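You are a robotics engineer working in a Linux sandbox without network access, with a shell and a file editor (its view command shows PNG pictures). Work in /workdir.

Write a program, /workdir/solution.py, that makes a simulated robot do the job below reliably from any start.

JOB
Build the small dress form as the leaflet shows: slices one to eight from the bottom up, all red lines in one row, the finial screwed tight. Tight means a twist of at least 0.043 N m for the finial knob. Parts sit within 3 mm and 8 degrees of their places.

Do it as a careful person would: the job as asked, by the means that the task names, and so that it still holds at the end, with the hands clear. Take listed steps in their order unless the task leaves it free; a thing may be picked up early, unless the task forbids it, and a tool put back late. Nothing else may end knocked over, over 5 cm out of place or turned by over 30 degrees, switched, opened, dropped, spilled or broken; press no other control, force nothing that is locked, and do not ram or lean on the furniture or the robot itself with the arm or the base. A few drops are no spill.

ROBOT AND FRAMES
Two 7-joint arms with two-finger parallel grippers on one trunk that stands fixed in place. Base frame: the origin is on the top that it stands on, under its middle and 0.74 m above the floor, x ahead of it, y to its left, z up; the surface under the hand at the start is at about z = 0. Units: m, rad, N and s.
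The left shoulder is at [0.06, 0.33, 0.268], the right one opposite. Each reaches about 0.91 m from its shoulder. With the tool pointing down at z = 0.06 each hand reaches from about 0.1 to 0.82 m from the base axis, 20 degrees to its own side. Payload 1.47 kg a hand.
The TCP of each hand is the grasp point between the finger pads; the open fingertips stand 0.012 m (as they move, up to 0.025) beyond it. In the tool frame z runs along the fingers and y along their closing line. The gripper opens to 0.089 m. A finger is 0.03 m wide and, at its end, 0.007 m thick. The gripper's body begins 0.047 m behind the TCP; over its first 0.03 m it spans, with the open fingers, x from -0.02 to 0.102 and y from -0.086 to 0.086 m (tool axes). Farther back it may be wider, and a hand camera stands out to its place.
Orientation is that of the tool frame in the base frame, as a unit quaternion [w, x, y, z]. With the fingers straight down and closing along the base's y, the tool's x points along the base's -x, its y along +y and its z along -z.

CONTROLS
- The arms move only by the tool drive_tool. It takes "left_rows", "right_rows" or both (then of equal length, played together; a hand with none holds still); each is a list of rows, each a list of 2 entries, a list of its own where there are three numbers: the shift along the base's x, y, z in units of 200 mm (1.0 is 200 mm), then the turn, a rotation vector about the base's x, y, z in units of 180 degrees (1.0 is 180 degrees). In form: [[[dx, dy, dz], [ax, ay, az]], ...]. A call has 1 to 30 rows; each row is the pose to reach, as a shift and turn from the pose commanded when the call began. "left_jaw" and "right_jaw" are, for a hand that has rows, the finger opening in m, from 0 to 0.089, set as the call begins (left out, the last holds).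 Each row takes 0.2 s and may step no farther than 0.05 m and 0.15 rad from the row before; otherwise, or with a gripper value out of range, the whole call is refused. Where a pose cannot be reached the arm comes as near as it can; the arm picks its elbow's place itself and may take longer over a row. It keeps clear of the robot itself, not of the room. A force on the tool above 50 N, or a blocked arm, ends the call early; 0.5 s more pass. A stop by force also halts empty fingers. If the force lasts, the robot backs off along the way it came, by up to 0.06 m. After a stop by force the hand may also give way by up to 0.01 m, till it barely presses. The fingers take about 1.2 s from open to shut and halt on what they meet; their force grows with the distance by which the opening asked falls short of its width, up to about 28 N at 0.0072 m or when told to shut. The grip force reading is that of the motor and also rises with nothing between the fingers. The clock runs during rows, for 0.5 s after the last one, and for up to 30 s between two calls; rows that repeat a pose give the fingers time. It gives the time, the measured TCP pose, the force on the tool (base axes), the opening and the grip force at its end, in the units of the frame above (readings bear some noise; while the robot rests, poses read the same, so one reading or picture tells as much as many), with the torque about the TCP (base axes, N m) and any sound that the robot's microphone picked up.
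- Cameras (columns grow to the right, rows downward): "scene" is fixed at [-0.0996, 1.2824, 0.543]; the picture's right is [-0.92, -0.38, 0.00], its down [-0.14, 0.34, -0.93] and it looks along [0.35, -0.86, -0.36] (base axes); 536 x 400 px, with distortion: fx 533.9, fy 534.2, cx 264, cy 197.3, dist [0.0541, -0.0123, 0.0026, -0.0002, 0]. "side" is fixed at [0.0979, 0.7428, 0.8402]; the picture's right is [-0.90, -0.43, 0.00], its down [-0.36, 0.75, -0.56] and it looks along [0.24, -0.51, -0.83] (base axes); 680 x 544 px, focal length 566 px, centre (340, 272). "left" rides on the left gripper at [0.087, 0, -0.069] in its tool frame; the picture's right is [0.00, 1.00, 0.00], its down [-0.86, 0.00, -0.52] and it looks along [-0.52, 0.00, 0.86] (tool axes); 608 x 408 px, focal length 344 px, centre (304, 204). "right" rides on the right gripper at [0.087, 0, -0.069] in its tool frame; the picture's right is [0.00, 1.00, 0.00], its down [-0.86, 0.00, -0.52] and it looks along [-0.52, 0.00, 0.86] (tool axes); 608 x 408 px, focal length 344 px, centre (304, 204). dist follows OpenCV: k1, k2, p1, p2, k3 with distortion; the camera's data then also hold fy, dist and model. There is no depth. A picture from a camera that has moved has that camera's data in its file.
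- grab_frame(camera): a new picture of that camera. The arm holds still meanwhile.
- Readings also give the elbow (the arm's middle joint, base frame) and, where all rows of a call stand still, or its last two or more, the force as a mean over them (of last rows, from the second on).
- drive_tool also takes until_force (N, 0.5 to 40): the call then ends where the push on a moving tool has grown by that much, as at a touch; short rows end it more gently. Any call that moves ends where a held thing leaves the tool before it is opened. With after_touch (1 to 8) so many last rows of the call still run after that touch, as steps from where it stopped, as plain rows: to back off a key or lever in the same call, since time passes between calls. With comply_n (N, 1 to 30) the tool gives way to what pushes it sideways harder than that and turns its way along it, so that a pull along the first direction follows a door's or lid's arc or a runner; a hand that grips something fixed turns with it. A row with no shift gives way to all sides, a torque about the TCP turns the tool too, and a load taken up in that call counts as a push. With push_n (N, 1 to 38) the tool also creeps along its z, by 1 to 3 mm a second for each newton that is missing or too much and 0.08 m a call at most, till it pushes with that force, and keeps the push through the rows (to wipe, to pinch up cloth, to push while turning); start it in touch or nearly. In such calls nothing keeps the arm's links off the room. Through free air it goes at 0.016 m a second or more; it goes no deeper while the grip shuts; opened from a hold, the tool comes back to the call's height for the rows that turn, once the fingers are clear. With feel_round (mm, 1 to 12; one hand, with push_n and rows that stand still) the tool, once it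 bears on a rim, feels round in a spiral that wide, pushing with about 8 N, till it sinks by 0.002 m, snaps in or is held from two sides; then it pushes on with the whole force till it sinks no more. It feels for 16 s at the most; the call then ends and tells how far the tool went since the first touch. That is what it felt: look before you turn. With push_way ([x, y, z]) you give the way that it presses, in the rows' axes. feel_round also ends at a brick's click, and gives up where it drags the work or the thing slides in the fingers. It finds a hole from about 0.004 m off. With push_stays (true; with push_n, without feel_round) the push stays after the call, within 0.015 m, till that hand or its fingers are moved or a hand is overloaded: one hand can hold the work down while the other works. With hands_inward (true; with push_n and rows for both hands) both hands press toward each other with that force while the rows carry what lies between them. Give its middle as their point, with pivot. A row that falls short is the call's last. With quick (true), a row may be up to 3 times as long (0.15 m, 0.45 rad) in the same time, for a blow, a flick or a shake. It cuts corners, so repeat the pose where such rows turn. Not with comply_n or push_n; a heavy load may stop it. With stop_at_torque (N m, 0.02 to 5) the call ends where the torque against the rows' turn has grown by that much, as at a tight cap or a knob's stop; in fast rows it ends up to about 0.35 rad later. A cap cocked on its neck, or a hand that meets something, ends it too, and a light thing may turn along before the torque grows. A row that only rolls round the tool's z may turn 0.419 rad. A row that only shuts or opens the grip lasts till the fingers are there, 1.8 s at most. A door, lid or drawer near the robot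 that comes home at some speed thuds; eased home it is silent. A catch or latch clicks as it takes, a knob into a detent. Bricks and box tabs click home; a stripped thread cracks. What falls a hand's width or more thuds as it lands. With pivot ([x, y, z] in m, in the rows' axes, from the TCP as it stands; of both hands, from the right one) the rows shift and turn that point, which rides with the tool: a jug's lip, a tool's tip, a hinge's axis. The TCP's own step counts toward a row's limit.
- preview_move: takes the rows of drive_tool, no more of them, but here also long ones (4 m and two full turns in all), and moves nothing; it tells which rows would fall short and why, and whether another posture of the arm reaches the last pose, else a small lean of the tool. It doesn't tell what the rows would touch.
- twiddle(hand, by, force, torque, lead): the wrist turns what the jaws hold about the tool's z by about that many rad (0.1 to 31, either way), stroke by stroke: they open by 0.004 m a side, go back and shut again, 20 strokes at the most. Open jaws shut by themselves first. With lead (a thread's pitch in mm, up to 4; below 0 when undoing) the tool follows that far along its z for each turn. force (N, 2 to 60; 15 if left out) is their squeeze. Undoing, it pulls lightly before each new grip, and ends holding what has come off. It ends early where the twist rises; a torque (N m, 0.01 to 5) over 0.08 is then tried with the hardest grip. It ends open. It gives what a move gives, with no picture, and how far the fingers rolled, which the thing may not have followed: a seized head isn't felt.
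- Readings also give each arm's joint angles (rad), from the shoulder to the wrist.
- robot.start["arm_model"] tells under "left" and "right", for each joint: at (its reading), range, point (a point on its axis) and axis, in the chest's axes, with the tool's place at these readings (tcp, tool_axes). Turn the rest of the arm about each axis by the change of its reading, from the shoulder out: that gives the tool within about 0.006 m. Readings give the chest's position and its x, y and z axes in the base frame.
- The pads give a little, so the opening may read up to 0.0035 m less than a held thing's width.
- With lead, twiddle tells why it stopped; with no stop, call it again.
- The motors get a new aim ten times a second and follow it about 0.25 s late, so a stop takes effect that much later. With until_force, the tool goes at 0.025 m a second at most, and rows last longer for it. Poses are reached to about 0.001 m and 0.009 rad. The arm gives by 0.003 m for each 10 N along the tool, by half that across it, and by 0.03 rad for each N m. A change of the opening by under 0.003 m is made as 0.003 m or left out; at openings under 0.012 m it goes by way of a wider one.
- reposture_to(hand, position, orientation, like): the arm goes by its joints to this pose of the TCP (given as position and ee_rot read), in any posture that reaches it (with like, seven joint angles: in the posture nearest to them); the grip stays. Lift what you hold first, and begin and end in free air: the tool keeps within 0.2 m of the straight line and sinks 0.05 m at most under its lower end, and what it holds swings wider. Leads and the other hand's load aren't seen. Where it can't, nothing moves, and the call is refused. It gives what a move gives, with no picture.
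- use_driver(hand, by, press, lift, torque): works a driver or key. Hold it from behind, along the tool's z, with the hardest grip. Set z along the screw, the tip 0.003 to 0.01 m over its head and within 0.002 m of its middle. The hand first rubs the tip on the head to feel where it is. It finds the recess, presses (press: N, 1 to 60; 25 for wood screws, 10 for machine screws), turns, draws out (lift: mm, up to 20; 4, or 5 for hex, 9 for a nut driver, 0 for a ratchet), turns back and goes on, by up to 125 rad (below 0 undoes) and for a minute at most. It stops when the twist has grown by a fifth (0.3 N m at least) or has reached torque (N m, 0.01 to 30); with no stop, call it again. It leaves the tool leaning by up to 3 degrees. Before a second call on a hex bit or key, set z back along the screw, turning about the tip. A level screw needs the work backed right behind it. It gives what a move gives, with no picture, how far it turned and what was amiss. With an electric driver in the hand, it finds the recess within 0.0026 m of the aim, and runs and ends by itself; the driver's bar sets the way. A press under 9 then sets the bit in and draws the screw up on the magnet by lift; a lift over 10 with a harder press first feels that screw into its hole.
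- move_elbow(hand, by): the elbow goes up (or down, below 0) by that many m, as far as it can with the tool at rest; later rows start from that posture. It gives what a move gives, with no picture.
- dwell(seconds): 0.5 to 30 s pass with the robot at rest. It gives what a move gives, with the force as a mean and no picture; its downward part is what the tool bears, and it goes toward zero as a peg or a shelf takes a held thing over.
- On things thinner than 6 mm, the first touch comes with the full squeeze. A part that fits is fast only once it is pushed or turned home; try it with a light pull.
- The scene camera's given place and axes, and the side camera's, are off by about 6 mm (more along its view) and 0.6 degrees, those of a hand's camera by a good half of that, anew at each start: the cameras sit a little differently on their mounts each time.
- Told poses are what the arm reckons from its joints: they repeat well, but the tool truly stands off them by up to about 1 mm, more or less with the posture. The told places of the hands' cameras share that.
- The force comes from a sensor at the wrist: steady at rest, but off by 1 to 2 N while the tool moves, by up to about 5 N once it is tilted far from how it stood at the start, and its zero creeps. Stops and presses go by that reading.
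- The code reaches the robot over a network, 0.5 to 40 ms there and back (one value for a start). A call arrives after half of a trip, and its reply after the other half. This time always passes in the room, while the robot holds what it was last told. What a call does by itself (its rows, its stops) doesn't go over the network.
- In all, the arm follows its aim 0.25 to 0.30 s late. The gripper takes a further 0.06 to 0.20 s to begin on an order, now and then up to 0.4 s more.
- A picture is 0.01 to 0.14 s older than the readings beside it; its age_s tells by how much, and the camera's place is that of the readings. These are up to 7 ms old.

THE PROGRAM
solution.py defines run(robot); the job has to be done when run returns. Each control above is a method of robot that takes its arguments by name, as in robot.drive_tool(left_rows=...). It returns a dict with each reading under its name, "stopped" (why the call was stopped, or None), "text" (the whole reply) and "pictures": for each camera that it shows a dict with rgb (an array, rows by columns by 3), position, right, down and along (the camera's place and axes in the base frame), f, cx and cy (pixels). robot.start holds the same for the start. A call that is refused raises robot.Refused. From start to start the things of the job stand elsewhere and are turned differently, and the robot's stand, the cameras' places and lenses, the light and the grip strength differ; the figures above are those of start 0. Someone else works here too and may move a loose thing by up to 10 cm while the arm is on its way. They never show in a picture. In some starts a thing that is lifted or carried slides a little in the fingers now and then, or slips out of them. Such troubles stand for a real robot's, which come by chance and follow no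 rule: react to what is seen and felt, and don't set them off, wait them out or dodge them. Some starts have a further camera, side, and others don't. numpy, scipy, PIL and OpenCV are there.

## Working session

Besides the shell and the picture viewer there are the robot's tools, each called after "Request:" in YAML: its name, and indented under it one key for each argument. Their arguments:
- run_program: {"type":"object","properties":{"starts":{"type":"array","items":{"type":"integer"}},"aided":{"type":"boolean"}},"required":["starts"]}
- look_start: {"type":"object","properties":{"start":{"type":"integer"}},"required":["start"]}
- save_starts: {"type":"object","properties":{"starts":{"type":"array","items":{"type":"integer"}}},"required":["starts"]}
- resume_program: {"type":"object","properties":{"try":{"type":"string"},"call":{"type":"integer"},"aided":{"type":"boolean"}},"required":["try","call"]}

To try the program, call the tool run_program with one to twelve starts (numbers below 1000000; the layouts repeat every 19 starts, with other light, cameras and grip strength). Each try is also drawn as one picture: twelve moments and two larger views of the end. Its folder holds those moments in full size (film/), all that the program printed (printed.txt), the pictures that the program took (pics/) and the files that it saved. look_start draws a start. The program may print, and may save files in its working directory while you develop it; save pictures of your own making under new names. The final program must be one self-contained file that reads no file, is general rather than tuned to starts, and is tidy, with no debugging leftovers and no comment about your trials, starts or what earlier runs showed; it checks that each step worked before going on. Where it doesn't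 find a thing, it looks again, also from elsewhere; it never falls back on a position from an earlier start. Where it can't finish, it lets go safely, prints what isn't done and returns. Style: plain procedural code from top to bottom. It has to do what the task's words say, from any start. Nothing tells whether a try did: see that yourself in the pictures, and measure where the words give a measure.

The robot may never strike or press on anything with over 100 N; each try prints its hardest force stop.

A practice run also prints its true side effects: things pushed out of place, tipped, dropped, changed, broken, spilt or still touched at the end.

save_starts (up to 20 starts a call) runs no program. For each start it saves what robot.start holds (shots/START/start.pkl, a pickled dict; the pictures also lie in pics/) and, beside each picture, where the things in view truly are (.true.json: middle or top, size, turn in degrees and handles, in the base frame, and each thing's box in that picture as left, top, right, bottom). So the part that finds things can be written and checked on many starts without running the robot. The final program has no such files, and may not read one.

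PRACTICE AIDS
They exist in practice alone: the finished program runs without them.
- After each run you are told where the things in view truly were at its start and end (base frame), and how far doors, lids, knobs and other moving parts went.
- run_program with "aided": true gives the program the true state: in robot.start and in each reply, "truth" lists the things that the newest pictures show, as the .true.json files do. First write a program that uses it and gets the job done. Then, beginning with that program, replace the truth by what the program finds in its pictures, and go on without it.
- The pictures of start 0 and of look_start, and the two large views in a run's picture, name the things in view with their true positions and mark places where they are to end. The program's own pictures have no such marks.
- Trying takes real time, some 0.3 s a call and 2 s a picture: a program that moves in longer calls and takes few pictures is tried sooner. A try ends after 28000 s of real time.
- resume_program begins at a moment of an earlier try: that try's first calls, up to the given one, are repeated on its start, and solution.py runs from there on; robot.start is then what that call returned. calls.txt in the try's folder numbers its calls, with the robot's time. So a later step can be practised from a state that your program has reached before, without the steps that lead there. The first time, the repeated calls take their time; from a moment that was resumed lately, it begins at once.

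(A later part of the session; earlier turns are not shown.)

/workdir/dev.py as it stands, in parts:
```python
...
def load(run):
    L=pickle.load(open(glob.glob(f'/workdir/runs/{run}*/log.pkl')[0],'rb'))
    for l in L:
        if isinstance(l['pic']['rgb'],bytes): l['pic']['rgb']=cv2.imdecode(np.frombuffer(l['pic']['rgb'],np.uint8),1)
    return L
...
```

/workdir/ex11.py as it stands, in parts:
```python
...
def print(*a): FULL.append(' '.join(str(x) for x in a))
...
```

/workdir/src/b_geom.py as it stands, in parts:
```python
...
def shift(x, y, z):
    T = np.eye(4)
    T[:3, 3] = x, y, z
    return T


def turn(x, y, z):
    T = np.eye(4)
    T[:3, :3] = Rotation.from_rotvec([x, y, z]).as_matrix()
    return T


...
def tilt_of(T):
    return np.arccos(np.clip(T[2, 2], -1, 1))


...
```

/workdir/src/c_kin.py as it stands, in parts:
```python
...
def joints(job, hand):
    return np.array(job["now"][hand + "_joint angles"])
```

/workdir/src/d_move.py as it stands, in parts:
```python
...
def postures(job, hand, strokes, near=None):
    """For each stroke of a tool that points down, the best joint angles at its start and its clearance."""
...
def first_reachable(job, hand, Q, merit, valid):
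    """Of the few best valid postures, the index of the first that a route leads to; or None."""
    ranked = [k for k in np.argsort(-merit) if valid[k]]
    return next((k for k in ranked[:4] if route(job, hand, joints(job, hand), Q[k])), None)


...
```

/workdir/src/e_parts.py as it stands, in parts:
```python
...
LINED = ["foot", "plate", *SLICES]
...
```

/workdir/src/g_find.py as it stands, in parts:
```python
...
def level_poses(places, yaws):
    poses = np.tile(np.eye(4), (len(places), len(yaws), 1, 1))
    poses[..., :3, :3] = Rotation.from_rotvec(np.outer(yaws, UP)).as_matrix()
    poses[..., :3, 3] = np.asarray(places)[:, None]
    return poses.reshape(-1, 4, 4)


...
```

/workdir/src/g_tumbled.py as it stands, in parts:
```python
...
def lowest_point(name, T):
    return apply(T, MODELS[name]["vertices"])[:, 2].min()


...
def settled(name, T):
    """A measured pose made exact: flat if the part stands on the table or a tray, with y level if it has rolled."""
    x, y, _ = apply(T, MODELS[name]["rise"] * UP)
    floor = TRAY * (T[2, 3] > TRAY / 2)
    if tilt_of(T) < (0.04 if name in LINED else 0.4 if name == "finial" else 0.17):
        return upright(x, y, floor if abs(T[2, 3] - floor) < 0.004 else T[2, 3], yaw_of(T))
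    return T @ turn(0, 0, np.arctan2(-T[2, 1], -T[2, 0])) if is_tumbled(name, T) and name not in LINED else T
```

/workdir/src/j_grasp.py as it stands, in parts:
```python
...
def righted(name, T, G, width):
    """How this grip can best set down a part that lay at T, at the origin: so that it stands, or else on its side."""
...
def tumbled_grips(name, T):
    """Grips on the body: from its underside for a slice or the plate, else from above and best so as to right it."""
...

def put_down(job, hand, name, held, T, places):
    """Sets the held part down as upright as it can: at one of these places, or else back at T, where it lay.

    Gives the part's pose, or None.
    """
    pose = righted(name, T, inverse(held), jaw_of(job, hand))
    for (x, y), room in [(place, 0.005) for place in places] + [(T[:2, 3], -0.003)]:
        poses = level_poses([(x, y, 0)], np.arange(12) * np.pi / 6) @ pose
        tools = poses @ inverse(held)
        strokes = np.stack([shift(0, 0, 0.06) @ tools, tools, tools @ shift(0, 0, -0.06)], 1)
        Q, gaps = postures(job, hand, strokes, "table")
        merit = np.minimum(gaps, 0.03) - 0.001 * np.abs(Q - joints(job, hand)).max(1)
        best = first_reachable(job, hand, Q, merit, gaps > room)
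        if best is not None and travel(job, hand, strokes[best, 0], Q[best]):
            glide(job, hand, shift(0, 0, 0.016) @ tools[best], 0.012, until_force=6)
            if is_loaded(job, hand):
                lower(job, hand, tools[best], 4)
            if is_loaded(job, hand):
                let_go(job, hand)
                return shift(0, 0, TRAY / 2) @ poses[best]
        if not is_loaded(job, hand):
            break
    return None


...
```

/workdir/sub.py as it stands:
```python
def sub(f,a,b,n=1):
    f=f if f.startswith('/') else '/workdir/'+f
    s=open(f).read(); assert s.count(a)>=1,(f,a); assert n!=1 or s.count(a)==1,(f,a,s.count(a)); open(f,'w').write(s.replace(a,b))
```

```bash
cd /workdir && awk '/plan_grip stem/{f=1} f' runs/041_start135/full.txt | awk '/slice 1 is on/{exit} 1' | grep -v "travel .* True\|park .* True\|close_views\|make_room.*False" | cut -c1-170 | head -120
```

```text
#72 t98 plan_grip stem -> (right,([0.000 -0.000 0.054 y180 t180],0.0102,.),True)
   measure stem [-0.4  0.5  0.5  0.2  0.2  4.9] edge 0.62 truth 
   measure stem [ 0.   0.   0.5  0.1  0.4 -0.2] edge 0.59 truth 
#79 t107 grasp right stem -> [0.000 0.000 0.054 y180 t180]
   ! 81 t110 reposture_to stopped (right hand): the held thing left the tool; the commanded pose is now the measured one
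#81 t110 travel right -> False
#81 t110 set_on right stem -> False
#92 t123 examine stem -> True
#92 t123 find_part stem -> True
#92 t123 plan_grip stem -> (right,([-0.016 -0.000 0.020 y-180 t102],0.0279,.),False)
#94 t138 free_spots right stem -> ..
   measure stem [-0.1 -0.3 -0.1  0.1  1.8  9. ] edge 0.58 truth 
   measure stem [ -0.4  -0.    0.   -0.1   0.  -11.4] edge 0.59 truth 
#101 t148 grasp right stem -> [-0.016 0.000 0.020 y180 t102]
   ! 103 t154 reposture_to heard: thud|stopped (right hand): the held thing left the tool; the commanded pose is now the measured one
#103 t154 travel right -> False
#103 t154 put_down right stem -> None
#119 t181 examine stem -> False
#132 t205 examine stem -> False
#139 t220 examine stem -> True
#139 t220 find_part stem -> True
#140 t230 plan_grip stem -> (left,([-0.016 0.012 0.016 y90 t87],0.0354,.),False)
#142 t236 free_spots left stem -> ..
   measure stem [ -0.3  -1.7  -0.5  -0.6  -0.3 -11.1] edge 0.44 truth 
   measure stem [ 1.1 -1.4  0.  -0.9 -1.4 -2.5] edge 0.46 truth 
#150 t248 grasp left stem -> [-0.008 -0.017 0.018 y-90 t87]
   ! 155 t260 drive_tool stopped in row 20 (left hand): the force on the tool changed by as much as was asked
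#155 t260 lower left -> -0.0015
#157 t263 put_down left stem -> [0.230 0.172 0.017 y149 t92]
#173 t287 examine stem -> True
#173 t287 find_part stem -> True
#173 t287 plan_grip stem -> (right,([-0.013 0.000 -0.001 y-180 t85],0.0279,.),False)
#175 t300 free_spots right stem -> ..
   measure stem [  0.5  -0.    0.1   0.1  -1.  -13.1] edge 0.51 truth 
   measure stem [ 0.  -0.1 -0.   0.3 -0.8 -3.3] edge 0.50 truth 
#183 t310 grasp right stem -> [0.000 -0.001 0.013 y-180 t85]
   ! 187 t320 drive_tool stopped in row 19 (right hand): the force on the tool changed by as much as was asked
#187 t320 lower right -> -0.0006
#189 t323 put_down right stem -> [0.168 0.117 0.017 y147 t92]
#198 t333 examine stem -> True
#198 t333 find_part stem -> True
#198 t333 plan_grip stem -> (right,([-0.013 0.000 -0.001 y-0 t87],0.0279,.),False)
#200 t344 free_spots right stem -> ..
   measure stem [ 0.2  0.5  0.2  0.4  1.3 -5.6] edge 0.74 truth 
   measure stem [-0.3 -0.1 -0.  -0.2  0.1  3.1] edge 0.73 truth 
#207 t355 grasp right stem -> [0.000 -0.000 0.013 y-0 t87]
   ! 212 t369 drive_tool stopped in row 20 (right hand): the force on the tool changed by as much as was asked
#212 t369 lower right -> -0.0009
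#214 t372 put_down right stem -> [0.160 -0.118 0.017 y-122 t92]
#224 t387 examine stem -> True
#224 t387 find_part stem -> True
#224 t387 plan_grip stem -> (right,([-0.016 0.000 0.012 y-0 t74],0.0279,.),False)
#227 t396 free_spots right stem -> ..
   measure stem [  0.1   0.2   0.5   0.7  -0.  -10. ] edge 0.70 truth 
   measure stem [-0.1  0.1  0.2  0.3  0.2 10.1] edge 0.70 truth 
#234 t404 grasp right stem -> [0.016 0.000 0.011 y-0 t74]
   ! 238 t416 drive_tool stopped in row 20 (right hand): the force on the tool changed by as much as was asked
#238 t416 lower right -> -0.0011
#240 t418 put_down right stem -> [0.393 -0.206 0.017 y-122 t92]
#249 t428 examine stem -> True
#249 t428 find_part stem -> True
#249 t428 plan_grip stem -> (right,([-0.016 -0.000 0.020 y-180 t102],0.0279,.),False)
#251 t439 free_spots right stem -> ..
   measure stem [ 2.1 -0.9  2.4  2.4  1.3 13.9] edge 0.55 truth 
   measure stem [-0.1  0.1 -0.2  0.1  0.  -4.1] edge 0.56 truth 
#258 t449 grasp right stem -> [-0.017 0.000 0.019 y-180 t102]
   ! 263 t462 drive_tool stopped in row 19 (right hand): the force on the tool changed by as much as was asked
#263 t462 lower right -> -0.0009
#265 t465 put_down right stem -> [0.453 -0.268 0.009 y-119 t24]
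#274 t476 examine stem -> True
#274 t476 find_part stem -> True
#274 t476 plan_grip stem -> (right,([0.000 -0.000 0.054 y180 t180],0.0102,.),True)
   measure stem [ 0.4  0.3  0.2 -0.1  0.3  3.1] edge 0.59 truth 
   measure stem [ 0.   0.   0.1 -0.   0.3  0.2] edge 0.57 truth 
#281 t490 grasp right stem -> [-0.001 -0.000 0.055 y-180 t180]
   in hand stem [-1.1 -0.4 -0.2 -0.2 -0.2 -0. ] edge 0.63 truth 
   measure foot [ 0.2 -0.4  0.  -0.   0.  -0. ] edge 0.80 truth 
#284 t493 aim_on_top stem -> [0.378 0.207 0.018 y119 t0]
   in hand stem [ 0.6 -0.   1.  -0.4  0.4 -0. ] edge 0.63 truth 
#290 t501 lower right -> 0.0002
#290 t501 press_home right stem -> True
   in hand stem [-1.   0.9  0.3  0.1  2.1  0. ] edge 0.61 truth 
#292 t502 square_up right stem -> None
#292 t502 set_on right stem -> True
   measure stem [ 0.4 -0.5  0.2  0.   0.   0.3] edge 0.59 truth 
#295 t505 is_seated stem -> True
#295 t505 add_part stem -> True
stem is on
#296 t507 plan_grip plate -> (left,([-0.001 0.000 0.038 y-90 t180],0.0316,.),True)
   measure plate [0.3 0.9 0.2 0.  0.  0.2] edge 0.69 truth 
   measure plate [-0.1 -0.1 -0.   0.   0.1 -0.1] edge 0.67 truth 
#303 t515 grasp left plate -> [-0.000 0.000 0.038 y-90 t180]
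   in hand plate [ 0.4 -0.3  0.2  0.1 -0.1 -0. ] edge 0.67 truth 
   measure stem [-0.6 -0.9  0.2 -0.   0.  -0.1] edge 0.57 truth 
#306 t521 aim_on_top plate -> [0.379 0.207 0.046 y119 t0]
   in hand plate [-0.   0.1  0.1  0.1  0.1 -0.2] edge 0.64 truth 
   ! 312 t529 drive_tool stopped in row 17 (left hand): the force on the tool changed by as much as was asked
#312 t529 lower left -> 0.0002
#312 t529 press_home left plate -> True
   in hand plate [ 0.   0.3  0.2  0.5  0.1 -0.2] edge 0.64 truth 
#315 t531 square_up left plate -> None
#315 t531 set_on left plate -> True
   measure plate [-0.6 -0.8  0.3  0.   0.   0.3] edge 0.70 truth 
#318 t534 is_seated plate -> True
#318 t534 add_part plate -> True
plate is on
#319 t536 plan_grip slice 1 -> (right,([-0.001 0.000 0.044 y-90 t180],0.0316,.),True)
   measure slice 1 [ 0.3 -0.3  0.6  0.1 -0.1 -0.1] edge 0.73 truth 
   measure slice 1 [ 3.2 -3.7 -0.5  1.2  0.  -4.1] edge 0.19 truth 
#325 t543 grasp right slice 1 -> None
#334 t553 examine slice 1 -> True
#334 t553 find_part slice 1 -> True
#334 t553 plan_grip slice 1 -> (right,([-0.001 -0.000 0.044 y90 t180],0.0316,.),True)
   measure slice 1 [-0.4 -0.3 -0.5  0.1  0.1 -0. ] edge 0.71 truth 
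   measure slice 1 [-0.   0.2  0.  -0.   0.   0.1] edge 0.68 truth 
#341 t568 grasp right slice 1 -> [0.001 -0.001 0.044 y90 t180]
   in hand slice 1 [-0.2  0.6 -0.4 -0.2  0.2 -0.3] edge 0.66 truth 
   measure plate [-0.1 -0.9  0.2 -0.   0.   0.3] edge 0.69 truth 
#345 t575 aim_on_top slice 1 -> [0.379 0.207 0.058 y120 t0]
   in hand slice 1 [-0.  -0.1  0.  -0.1  0.   0.1] edge 0.71 truth 
```

```bash
cd /workdir && python3 - <<'E'
from sub import sub
sub('src/j_grasp.py','''def put_down(job, hand, name, held, T, places):''','''def can_be_righted(job, hand, name, poses):
    """For poses of a part on its side that differ only in their bearing, whether the hand reaches its best grip."""
    lying = [settled(name, T) for T in poses]
    G = min(tumbled_grips(name, lying[0]), key=lambda grip: grip[2])[0]
    return postures(job, hand, [[T @ G @ shift(0, 0, -0.07), T @ G] for T in lying], "table")[1] > 0.005


def put_down(job, hand, name, held, T, places):''')
sub('src/j_grasp.py','''        merit = np.minimum(gaps, 0.03) - 0.001 * np.abs(Q - joints(job, hand)).max(1)
        best = first_reachable(job, hand, Q, merit, gaps > room)
''','''        merit = np.minimum(gaps, 0.03) - 0.001 * np.abs(Q - joints(job, hand)).max(1)
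        if name not in LINED and 1 < tilt_of(pose) < 2:
            merit += 0.03 * can_be_righted(job, hand, name, poses)
        best = first_reachable(job, hand, Q, merit, gaps > room)
''')
E
cat > t29.py <<'E'
from dev import *
rng=np.random.default_rng(0)
d='runs/041_start135'; L=pickle.load(open(d+'/log.pkl','rb')); S=pickle.load(open(d+'/st_stem.pkl','rb'))
job={**S,'now':dict([l for l in L if l['n']>180][0]['read']),'chance':rng,'tried grips':[],'tried ways':[],'sightings':[]}
for name in ('stem','neck block','finial'):
  for tilt in (1.05,1.3,1.6,1.7,1.95):
    pose=turn(0,0,.3)@turn(0,tilt,0)@turn(0,0,1); pose[2,3]=-lowest_point(name,pose)
    g=tumbled_grips(name,settled(name,pose)); b=min(g,key=lambda g:g[2])
    out=[]
    for x,y in ((0.168,0.117),(0.16,-0.118),(0.39,-0.2)):
        poses=level_poses([(x,y,0)],np.arange(12)*np.pi/6)@pose
        out.append(''.join('.#'[int(k)] for k in can_be_righted(job,'right',name,poses)))
    print(name,tilt,len(g),'left %.0f'%np.degrees(tilt_of(righted(name,settled(name,pose),b[0],b[1]))),*out)
E
python3 t29.py
```

```text
stem 1.05 100 left 20 ##...#...### ###........# #####.....#.
stem 1.3 214 left 16 ##...##..### ####......## ######.#####
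stem 1.6 186 left 24 ##...##..### ####.......# ######.#####
stem 1.7 214 left 20 ##...#...### ###........# #####.......
stem 1.95 134 left 32 ##...##.#### ####......## ######.#####
neck block 1.05 88 left 16 ##...####### #.###.....## .###########
neck block 1.3 194 left 12 ##...##..### ####......## ######.#####
neck block 1.6 178 left 24 ##...##..### ####.......# ######.#####
neck block 1.7 180 left 28 ##...##..### ####.......# ######.#####
neck block 1.95 64 left 92 ##...##.#### ####......## ######.#####
finial 1.05 72 left 8 #######..### ####.......# ######.#####
finial 1.3 158 left 20 #######..### ####.......# ######.#####
finial 1.6 144 left 24 ##...#...### ###........# #####.......
finial 1.7 142 left 28 ##...#...### ###........# #####.......
finial 1.95 36 left 92 ##...####### #..##.....## .###########
```

```bash
cd /workdir && awk 'length>120 {print FILENAME": "FNR}' src/[a-y]_*.py; wc -l src/*.py; cat mk.py; cat ex11.py
```

```text
    19 src/a_head.py
    56 src/b_geom.py
   160 src/c_kin.py
   174 src/d_move.py
   155 src/e_parts.py
   251 src/f_fit.py
   137 src/g_find.py
   114 src/g_tumbled.py
   186 src/h_survey.py
    77 src/i_setup.py
   296 src/j_grasp.py
   185 src/k_build.py
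   133 src/l_screw.py
    27 src/m_run.py
    43 src/z_dbg.py
  2013 total
import sys,glob,base64,zlib
s=''.join(open(f).read() for f in sorted(glob.glob('/workdir/src/[a-y]_*.py')))
if len(sys.argv)>1:
    s+=open('/workdir/src/z_dbg.py').read()
    if len(sys.argv)>2: s+='\nimport base64,zlib\nSTATE=pickle.loads(zlib.decompress(base64.b64decode(%r)))\n'%base64.b64encode(zlib.compress(open(sys.argv[2],'rb').read()))
    s+=open(sys.argv[1]).read()
open('/workdir/solution.py','w').write(s)
compile(s,'solution.py','exec')

def stack(job,tag):
    o=[]; F=None
    for n in ORDER:
        T=job.get('truths',{}).get(n)
        if n=='foot': F=T
        if T is not None and F is not None: d=dif(F@shift(0,0,SEATS[n]),T); o.append('%s(%.1f,%.1f,%.0f,%.0f)'%(n[:2]+n[-1],d[0],d[1],d[2],d[5]))
    print(tag,' '.join(o))
def short(x):
    if isinstance(x,np.ndarray) and x.shape==(4,4): return '[%.3f %.3f %.3f y%.0f t%.0f]'%(*x[:3,3],np.degrees(yaw_of(x)),np.degrees(tilt_of(x)))
    if isinstance(x,dict): return 'v'
    if isinstance(x,(tuple,list)): return '('+','.join(short(y) for y in x if not isinstance(y,dict))+')' if len(x)<5 else '..'
    if isinstance(x,np.ndarray): return '.'
    if isinstance(x,(float,np.floating)): return '%.4f'%x
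    return str(x)
FULL=[]
def traced(fname,quiet=lambda r:False):
    f=globals()[fname]
    def g(job,*a,**k):
        old=job.get('tag',''); job['tag']=fname+' '+' '.join(x for x in a if isinstance(x,str))
        r=f(job,*a,**k); job['tag']=old
        line='#%d t%.0f %s %s -> %s'%(job.get('n',0),job['now']['time'],fname,' '.join(x for x in a if isinstance(x,str)),short(r))
        FULL.append(line)
        if not quiet(r): say(line)
        return r
    globals()[fname]=g
import builtins
def say(*a): builtins.print(*a)
def print(*a): FULL.append(' '.join(str(x) for x in a))
traced('put_down',lambda r:r is not None); traced('square_up',lambda r:True)
for n in 'find_form calibrate tighten steady screw_down'.split(): traced(n,lambda r:bool(r))
traced('examine',lambda r:True); traced('make_room',lambda r:not r); traced('find_part',lambda r:bool(r)); traced('survey',lambda r:True); traced('hand_over'); traced('plan_meeting',lambda r:r is not None); traced('close_views',lambda r:True); traced('free_spots',lambda r:len(r)>0)
for n in 'get_ready set_on is_seated press_home add_part'.split(): traced(n,lambda r:bool(r))
for n in 'travel park'.split(): traced(n,lambda r:True)
for n in 'grasp aim_on_top measure_torso'.split(): traced(n,lambda r:r is not None)
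traced('plan_grip',lambda r:r[0] is not None); traced('lower',lambda r:True); traced('plan_steadying',lambda r:True); traced('has_caught')
_measure=measure
def measure(views,name,T,reach,tilt=0.002):
    R=_measure(views,name,T,reach,tilt)
    if reach!=0.004 and LOG:
        note((name,R)); tr=truth_now(JOB,name)
        print('   measure',name,dif(T,R),'edge %.2f'%edge_score(views[-1],name,R),'truth',dif(tr,R) if tr is not None else '')
    return R
_pih=pose_in_hand
def pose_in_hand(view,name,held):
    R=_pih(view,name,held); tr=truth_now(JOB,name)
    if R is None: say('#%d in hand none'%JOB['n'],name)
    else:
        note((name,view['tool']@R)); print('   in hand',name,dif(held,R),'edge %.2f'%edge_score(view,name,view['tool']@R),'truth',dif(tr,view['tool']@R) if tr is not None else '')
    return R
_new_job=new_job
def new_job(robot):
    global JOB
    JOB=_new_job(robot); return JOB
_add_part=add_part
def add_part(job,name):
    pickle.dump({k:v for k,v in job.items() if k in('arm','room','form','top','told mount','mount','n')}|{'sightings':[(a,b,c) for a,b,c,d in job['sightings']]},open('st_%s.pkl'%name.replace(' ',''),'wb'))
    return _add_part(job,name)
_run=run
def run(robot):
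    try: _run(robot); say(FULL[-1],'t%.0f'%JOB['now']['time'],'calls',JOB['n'],'cpu %.0f'%time.process_time(),'lower',sum('lower' in l for l in FULL),'left tool',sum('left the tool' in l for l in FULL),'travel fails',sum('travel' in l and 'False' in l for l in FULL),'leant',sum('leant' in l for l in FULL),'staged',sum('put_down' in l for l in FULL))
    finally: savelog(); open('full.txt','w').write('\n'.join(FULL))
```

```bash
cd /workdir && cat src/a_head.py src/b_geom.py src/c_kin.py src/d_move.py
```

```text
"""Builds the small dress form: stem, plate, slices one to eight, neck block and finial on the foot.

Each hand camera is calibrated on the spot. Parts are found in a survey and measured by fitting their
outlines to close pictures: before the grasp, in the fingers, and on the form. Units: m, rad, N.
"""
from itertools import product

import cv2
import numpy as np
from scipy.spatial.distance import cdist
from scipy.spatial.transform import Rotation

HANDS = ("left", "right")
UP = np.array([0.0, 0.0, 1.0])
OPEN = 0.089
TRAY = 0.006    # height of a tray's floor
WALL = 0.675    # how far the wall may stand to the right of the work
TWIST = 0.07    # N m; the finial is tight from 0.043 on


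# ---------------------------------------------------------------- poses (4 x 4 matrices)

def shift(x, y, z):
    T = np.eye(4)
    T[:3, 3] = x, y, z
    return T


def turn(x, y, z):
    T = np.eye(4)
    T[:3, :3] = Rotation.from_rotvec([x, y, z]).as_matrix()
    return T


def inverse(T):
    return np.linalg.inv(T)


def apply(T, points):
    return np.asarray(points) @ T[:3, :3].T + T[:3, 3]


def rotvec(T):
    return Rotation.from_matrix(T[..., :3, :3]).as_rotvec()


def wrap(angle, period=2 * np.pi):
    return (angle + period / 2) % period - period / 2


def unit(v):
    return v / np.maximum(np.linalg.norm(v, axis=-1, keepdims=True), 1e-12)


def upright(x, y, z, yaw):
    return shift(x, y, z) @ turn(0, 0, yaw)


def pointing_down(x, y, z, yaw, lean=0.0):
    """A tool pose. Its camera looks along yaw; lean tips the tool about the fingers' closing line."""
    return upright(x, y, z, yaw) @ turn(0, np.pi + lean, 0)


def yaw_of(T):
    return np.arctan2(-T[0, 1], T[1, 1])


def tilt_of(T):
    return np.arccos(np.clip(T[2, 2], -1, 1))


def fingertip(width):
    """How far the fingertips stand beyond the TCP: the fingers ride on 55 mm links."""
    return np.sqrt(0.055 ** 2 - (width / 2 - 0.009) ** 2) - 0.030


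# ---------------------------------------------------------------- arm model and clearances

def ball_row(a, b, radius):
    a, b = np.asarray(a, float), np.asarray(b, float)
    count = int(np.ceil(np.linalg.norm(b - a) / max(0.9 * radius, 0.015))) + 1
    return np.column_stack([np.linspace(a, b, count), np.full(count, radius)])


def pedestal_balls():
    """The robot's own camera stand between the arms."""
    return np.vstack([ball_row([0, 0, 0.005], [0, 0, 0.04], 0.052),
                      ball_row([-0.065, 0.014, 0.095], [0.064, 0.014, 0.095], 0.017),
                      ball_row([-0.065, -0.014, 0.095], [0.064, -0.014, 0.095], 0.017),
                      ball_row([0.005, 0, 0.11], [-0.24, 0, 0.9], 0.02)])


def build_arm(start, hand):
    """The arm's joints, and balls (link, x, y, z, radius) that cover it in its reference posture."""
    model = start["arm_model"][hand]
    axis = unit(np.array(model["axis"]))
    point = np.array(model["point"]) + start["chest position"]
    tool = shift(*np.add(model["tcp"], start["chest position"]))
    tool[:3, :3] = Rotation.from_matrix(np.array(model["tool_axes"]).T).as_matrix()
    shoulder, elbow, wrist = point[1], point[3], point[4]
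    upper = unit(point[2] - shoulder)
    fore = axis[4] * np.sign(axis[4] @ (wrist - elbow))
    side2, side4, side6 = axis[1::2] * axis[0, 2]
    rods = [(0, shoulder - 0.24 * UP, shoulder - 0.11 * UP, 0.05),
            (1, shoulder - 0.07 * UP, shoulder, 0.052),
            (1, shoulder, shoulder + 0.07 * side2, 0.052),
            (2, shoulder + 0.075 * side2, shoulder + 0.075 * side2 + 0.1 * upper, 0.048),
            (2, shoulder + 0.075 * side2 + 0.1 * upper, shoulder + 0.15 * upper, 0.048),
            (3, shoulder + 0.2 * upper, elbow, 0.05),
            (3, elbow, elbow - 0.06 * side4, 0.048),
            (4, elbow - 0.06 * side4, wrist - 0.25 * fore - 0.05 * side4, 0.046),
            (4, wrist - 0.25 * fore - 0.05 * side4, wrist - 0.19 * fore, 0.046),
            (5, wrist - 0.15 * fore, wrist + 0.055 * side6, 0.042),
            (6, wrist, apply(tool, [0, 0, -0.26]), 0.044)]
    for a, b, radius in [([0, 0, -0.22], [0, 0, -0.12], 0.046),
                         ([0, -0.025, -0.09], [0, 0.025, -0.09], 0.04),
                         ([0, -0.064, -0.06], [0, 0.064, -0.06], 0.025),
                         ([-0.047, -0.01, -0.11], [-0.047, 0.01, -0.11], 0.028),
                         ([0.04, 0, -0.12], [0.08, 0, -0.095], 0.013),
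                         ([0.093, 0, -0.082], [0.093, 0, -0.082], 0.023),
                         ([0, -0.045, -0.02], [0, 0.045, -0.02], 0.02),
                         ([0, -0.04, 0.005], [0, 0.04, 0.005], 0.02),
                         ([0, -0.025, 0.022], [0, 0.025, 0.022], 0.026),
                         ([-0.025, 0, 0.022], [0.025, 0, 0.022], 0.026)]:
        rods.append((7, apply(tool, a), apply(tool, b), radius))
    balls = np.array([[link, *ball] for link, a, b, radius in rods for ball in ball_row(a, b, radius)])
    return {"axis": axis, "point": point, "tool": tool, "at": np.array(model["at"]),
            "range": np.array(model["range"]), "link": balls[:, 0].astype(int), "balls": balls[:, 1:],
            "tip": (balls[:, 0] == 7) & (apply(inverse(tool), balls[:, 1:4])[:, 2] > -0.03)}


def link_frames(arm, Q):
    """For each row of joint angles, the motion of links 0 to 7 from the reference posture."""
    frames = [np.tile(np.eye(4), (len(Q), 1, 1))]
    for axis, point, angle in zip(arm["axis"], arm["point"], (Q - arm["at"]).T):
        K = np.cross(np.eye(3), axis)
        step = frames[0].copy()
        step[:, :3, :3] += np.sin(angle)[:, None, None] * K + (1 - np.cos(angle))[:, None, None] * (K @ K)
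        step[:, :3, 3] = point - step[:, :3, :3] @ point
        frames.append(frames[-1] @ step)
    return np.stack(frames, 1)


def tool_poses(arm, Q):
    return link_frames(arm, np.atleast_2d(Q))[:, 7] @ arm["tool"]


def ball_centres(arm, Q):
    frames = link_frames(arm, np.atleast_2d(Q))[:, arm["link"]]
    return (frames[..., :3, :3] @ arm["balls"][:, :3, None])[..., 0] + frames[..., :3, 3]


def elbow_up(arm, goals, swivel):
    """Rough joint angles for tool poses that point down, with joint 3 at swivel."""
    away = goals[:, :3, 3] - 0.25 * goals[:, :3, 2] - arm["point"][0]
    bearing = np.arctan2(away[:, 1], away[:, 0])
    Q = np.tile([0, -0.4, 0, 2.3, 0, 1.1, 0], (len(goals), 1))
    Q[:, 2] = swivel
    Q[:, 0] = bearing * arm["axis"][0, 2] - Q[:, 2]
    Q[:, 6] = (bearing - np.arctan2(-goals[:, 0, 1], goals[:, 1, 1]) + np.pi) * arm["axis"][0, 2]
    return Q


def solve_joints(arm, goals, Q):
    """Joint angles for tool poses, found from the angles Q with joint 3 held; and which of them are valid."""
    for _ in range(25):
        frames = link_frames(arm, Q)
        now = frames[:, 7] @ arm["tool"]
        error = np.hstack([(goals - now)[:, :3, 3], 0.2 * rotvec(goals @ inverse(now))])
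        if np.abs(error).max() < 1e-4:
            break
        axes = (frames[:, :7, :3, :3] @ arm["axis"][..., None])[..., 0]
        points = (frames[:, :7, :3, :3] @ arm["point"][..., None])[..., 0] + frames[:, :7, :3, 3]
        J = np.concatenate([np.cross(axes, now[:, None, :3, 3] - points), 0.2 * axes], 2)
        J[:, 2] = 0
        step = (J @ np.linalg.solve(J.transpose(0, 2, 1) @ J + 1e-5 * np.eye(6), error[..., None]))[..., 0]
        Q = Q + step / np.maximum(1, np.abs(step).max(1) / 0.4)[:, None]
    Q = np.where(np.arange(7) % 2, Q, wrap(Q))
    inside = (Q > arm["range"][:, 0] + [0.1, 0.06, 0.1, 0.06, 0.1, 0.06, 0.3]) \
        & (Q < arm["range"][:, 1] - [0.1, 0.06, 0.1, 0.06, 0.1, 0.06, 0.3])
    return Q, inside.all(1) & (np.linalg.norm(error, axis=1) < 0.001)


def ball_gaps(centres, radii, others):
    """For each posture, the least distance between its balls and fixed balls (x, y, z, radius)."""
    distance = cdist(centres.reshape(-1, 3), others[:, :3]) - others[:, 3]
    return (distance.min(1, initial=1.0).reshape(centres.shape[:2]) - radii).min(1)


def form_balls(job, snug=False):
    """Balls that cover what is built of the form: as a wide column, or snugly."""
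    if job["form"] is None:
        return np.zeros((0, 4))
    base, height = job["form"][:3, 3] * [1, 1, 0], SEATS[job["top"]]
    if not snug or height < SEATS["plate"]:
        return ball_row(base, base + max(height - 0.005, 0) * UP, 0.05)
    balls = [(*apply(job["form"], [side * (length - radius), (back - front) / 2, z]), radius + 0.004)
             for name, (length, front, back) in zip(SLICES, SECTIONS / 1000) for radius in [(front + back) / 2]
             for z in [SEATS[name]] if z < height + 0.02 for side in (-1, 0, 1)]
    return np.array([*balls, (*base - 0.04 * UP, 0.068), (*base + (height + 0.008) * UP, 0.018)])


def clearances(job, hand, Q, near=None):
    """For each posture, how far the arm stays from itself, from each thing of the room and from the form.

    At work near the "table", the "form" or the other "hand", the fingers and their load are left out.
    """
    arm, room, other = job["arm"][hand], job["room"], job["arm"][other_hand(hand)]
    keep = ~arm["tip"] if near else slice(None)
    centres, radii, link = ball_centres(arm, Q)[:, keep], arm["balls"][keep, 3], arm["link"][keep]
    inner, outer = link <= 2, link >= 5
    apart = np.linalg.norm(centres[:, inner, None] - centres[:, None, outer], axis=3)
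    own = (apart - radii[inner, None] - radii[outer]).min((1, 2))
    centres, radii, link = centres[:, link > 1], radii[link > 1], link[link > 1]
    robot = np.column_stack([ball_centres(other, joints(job, other_hand(hand)))[0], other["balls"][:, 3]])
    x, y, z = centres.transpose(2, 0, 1)
    ahead, aside = room["leaflet"] - x, y - room["middle"]
    leaflet = np.maximum.reduce([0.81 * ahead + 0.59 * z, ahead, np.abs(aside) - 0.27])
    cloth = np.maximum(0.45 - aside, z - 0.13)
    shelf = np.maximum(ahead - 0.11, 0.635 - z)
    walls = np.array([aside + WALL, ahead + 0.21, leaflet, cloth, shelf, z - (0.005 if near else 0.04)])
    links = link < (7 if near == "form" else 8)
    robot = robot[~other["tip"]] if near in ("form", "hand") else robot
    return np.column_stack([own - 0.008, *(walls - radii).min(2), ball_gaps(centres, radii, robot) - 0.015,
                            ball_gaps(centres, radii, pedestal_balls()),
                            ball_gaps(centres[:, links], radii[links], form_balls(job, near == "table"))])


def other_hand(hand):
    return HANDS[1 - HANDS.index(hand)]


def joints(job, hand):
    return np.array(job["now"][hand + "_joint angles"])


# ---------------------------------------------------------------- moving

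def call(job, control, **arguments):
    reply = getattr(job["robot"], control)(**arguments)
    job["now"].update(reply)
    return reply


def tool_pose(job, hand):
    T = shift(*job["now"][hand + "_position"])
    T[:3, :3] = Rotation.from_quat(np.roll(job["now"][hand + "_ee_rot"], -1)).as_matrix()
    return T


def jaw_of(job, hand):
    return job["now"][hand + "_grip_width"]


def drive(job, hand, rows, **options):
    """Plays rows of (shift, rotation vector), both taken from where the hand is now."""
    rows = [[(np.asarray(move) / 0.2).tolist(), (np.asarray(spin) / np.pi).tolist()] for move, spin in rows]
    return call(job, "drive_tool", **{hand + "_rows": rows}, **options)


def rows_to(job, hand, goal, stride):
    here = tool_pose(job, hand)
    move, spin = (goal - here)[:3, 3], rotvec(goal @ inverse(here))
    count = int(np.clip(np.ceil(max(np.linalg.norm(move) / stride, np.linalg.norm(spin) / 0.13)), 1, 30))
    return [(move * part, spin * part) for part in np.arange(1, count + 1) / count]


def glide(job, hand, goal, stride=0.025, **options):
    """A short straight move. True if the hand arrived."""
    reply = drive(job, hand, rows_to(job, hand, goal, stride), **options)
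    return not reply["stopped"] and np.linalg.norm((goal - tool_pose(job, hand))[:3, 3]) < 0.004


def set_jaw(job, hand, width):
    job["shut"][hand] = width == 0
    drive(job, hand, [(np.zeros(3), np.zeros(3))], **{hand + "_jaw": float(np.clip(width, 0, OPEN))})


def stroke_postures(job, hand, strokes, Q, near):
    """Follows each stroke (a few tool poses in a line) from rough angles Q.

    Gives the joint angles at its start and its clearance, which is negative where the arm can't make the stroke.
    """
    path, valid = [], True
    for goals in strokes.swapaxes(0, 1):
        Q, reached = solve_joints(job["arm"][hand], goals, Q)
        path, valid = path + [Q], valid & reached
    valid &= np.abs(np.diff(path, axis=0)).max((0, 2), initial=0) < 1.2
    gaps = np.full(len(Q), -1.0)
    if valid.any():
        gaps[valid] = np.min([clearances(job, hand, Q[valid], near) for Q in path], (0, 2))
    return path[0], gaps


def postures(job, hand, strokes, near=None):
    """For each stroke of a tool that points down, the best joint angles at its start and its clearance."""
    strokes = np.array(strokes)
    best, gaps = np.zeros((len(strokes), 7)), np.full(len(strokes), -1.0)
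    for swivel in (0, 0.45, -0.45, 0.9, -0.9, 1.3, -1.3):
        todo = np.flatnonzero(gaps < 0.02)
        if len(todo) == 0:
            break
        Q, gap = stroke_postures(job, hand, strokes[todo], elbow_up(job["arm"][hand], strokes[todo, 0], swivel), near)
        better = gap > gaps[todo] + 0.003
        best[todo[better]], gaps[todo[better]] = Q[better], gap[better]
    return best, gaps


def level_postures(job, hand, strokes, near):
    """Like postures, for a tool that may point any way: each stroke is tried from many rough postures."""
    rng, tries = job["chance"], np.repeat(strokes, 24, axis=0)
    Q = elbow_up(job["arm"][hand], tries[:, 0], rng.uniform(-1.5, 1.5, len(tries)))
    Q, gaps = stroke_postures(job, hand, tries, Q + rng.normal(size=Q.shape) * [0, 0.3, 0, 0.3, 1.5, 0.6, 2], near)
    merit = np.minimum(gaps, 0.025) - 0.001 * np.abs(Q - joints(job, hand)).sum(1)
    best = merit.reshape(-1, 24).argmax(1) + 24 * np.arange(len(strokes))
    return Q[best], gaps[best]


def supposing(job, hand, Q):
    """The job as it would be with this arm in another posture."""
    return {**job, "now": {**job["now"], hand + "_joint angles": Q}}


def is_free(job, hand, a, b, at_a=0.02, at_b=0.02):
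    """Whether the straight joint move from a to b keeps clear; at its ends it may come as close as they say."""
    span = np.abs(a - b).max()
    part = np.linspace(0, 1, int(span / 0.05) + 2)[:, None]
    wanted = np.minimum(0.02, np.minimum(at_a + 0.01 * span * part, at_b + 0.01 * span * (1 - part)))
    Q = a + part * (b - a)
    return all(np.all(clearances(job, hand, Q[k::4]) >= wanted[k::4]) for k in range(min(4, len(Q))))


def waypoints(job, hand, start, end):
    """Clear postures between two: these with the tool drawn back or lifted, and others picked by chance."""
    arm, rng = job["arm"][hand], np.random.default_rng(0)
    ends = tool_poses(arm, np.array([start, end]))
    goals = [shift(0, 0, up) @ T @ shift(0, 0, -back)
             for T in ends for up in (0, 0.05, 0.1, 0.16) for back in (0, 0.06)]
    eased, valid = solve_joints(arm, np.array(goals), np.repeat([start, end], 8, axis=0))
    centres = np.vstack([start, end, (start + end) / 2, eased[valid]])
    vias = centres[rng.integers(0, len(centres), 900)] + rng.normal(size=(900, 7)) * [0.4, 0.3, 0.3, 0.3, 0.2, 0.3, 0.6]
    vias = np.vstack([centres, np.clip(vias, arm["range"][:, 0] + 0.1, arm["range"][:, 1] - 0.1)])
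    vias = vias[tool_poses(arm, vias)[:, 2, 2] < max(-0.8, ends[:, 2, 2].max() + 0.1)]
    return vias[clearances(job, hand, vias).min(1) > 0.024]


def route(job, hand, start, end):
    """Postures that lead from start to end by straight joint moves, or None."""
    need = np.minimum(0.02, clearances(job, hand, np.array([start, end])) - 0.003)
    if is_free(job, hand, start, end, *need):
        return [end]
    vias, weight = waypoints(job, hand, start, end), np.array([1, 1.5, 1, 1.5, 1, 1, 0.2])
    length = [np.linalg.norm((vias - q) * weight, axis=1) for q in (start, end)]
    for via in vias[np.argsort(length[0] + length[1])[:40]]:
        if is_free(job, hand, start, via, at_a=need[0]) and is_free(job, hand, via, end, at_b=need[1]):
            return [via, end]
    firsts = [via for via in vias[np.argsort(length[0])[:40]] if is_free(job, hand, start, via, at_a=need[0])]
    lasts = [via for via in vias[np.argsort(length[1])[:40]] if is_free(job, hand, via, end, at_b=need[1])]
    pairs = sorted(((a, b) for a in firsts for b in lasts), key=lambda p: np.linalg.norm((p[0] - p[1]) * weight))
    for a, b in pairs[::max(1, len(pairs) // 80)]:
        if is_free(job, hand, a, b):
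            return [a, b, end]
    return None


def first_reachable(job, hand, Q, merit, valid):
    """Of the few best valid postures, the index of the first that a route leads to; or None."""
    ranked = [k for k in np.argsort(-merit) if valid[k]]
    return next((k for k in ranked[:4] if route(job, hand, joints(job, hand), Q[k])), None)


def swing(job, hand, posture, goal=None, splits=2):
    """One joint move to a posture, or to the tool pose goal near it; in halves if it is refused. True if made."""
    T = tool_poses(job["arm"][hand], posture)[0] if goal is None else goal
    quaternion = np.roll(Rotation.from_matrix(T[:3, :3]).as_quat(), 1)
    try:
        return not call(job, "reposture_to", hand=hand, position=T[:3, 3].tolist(),
                        orientation=quaternion.tolist(), like=posture.tolist())["stopped"]
    except job["robot"].Refused:
        return splits > 0 and swing(job, hand, (joints(job, hand) + posture) / 2, None, splits - 1) \
            and swing(job, hand, posture, goal, splits - 1)


def travel(job, hand, goal, posture=None):
    """A long move through free air. True if the hand arrived."""
    if posture is None:
        (posture,), (gap,) = postures(job, hand, [[goal]])
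        if gap < 0.002:
            return False
    path = route(job, hand, joints(job, hand), posture)
    if path is None or not all(swing(job, hand, via) for via in path[:-1]):
        return False
    return swing(job, hand, posture, goal) and np.linalg.norm((goal - tool_pose(job, hand))[:3, 3]) < 0.004


def park(job, hand):
    """Takes the arm out of the other's way."""
    side = 1 if hand == "left" else -1
    for x, y, z in ((0.36, 0.42, 0.28), (0.3, 0.36, 0.3), (0.4, 0.32, 0.3)):
        goal = pointing_down(x, np.clip(job["room"]["middle"] + side * y, -0.55, 0.58), z, np.pi)
        if np.linalg.norm((goal - tool_pose(job, hand))[:3, 3]) < 0.01 or travel(job, hand, goal):
            return True
    return False


def look(job, hand):
    picture = call(job, "grab_frame", camera=hand)["pictures"][hand]
    tool = told_camera(picture) @ inverse(job["told mount"][hand])
    return make_view(picture, tool, job["mount"][hand], jaw_of(job, hand))
```

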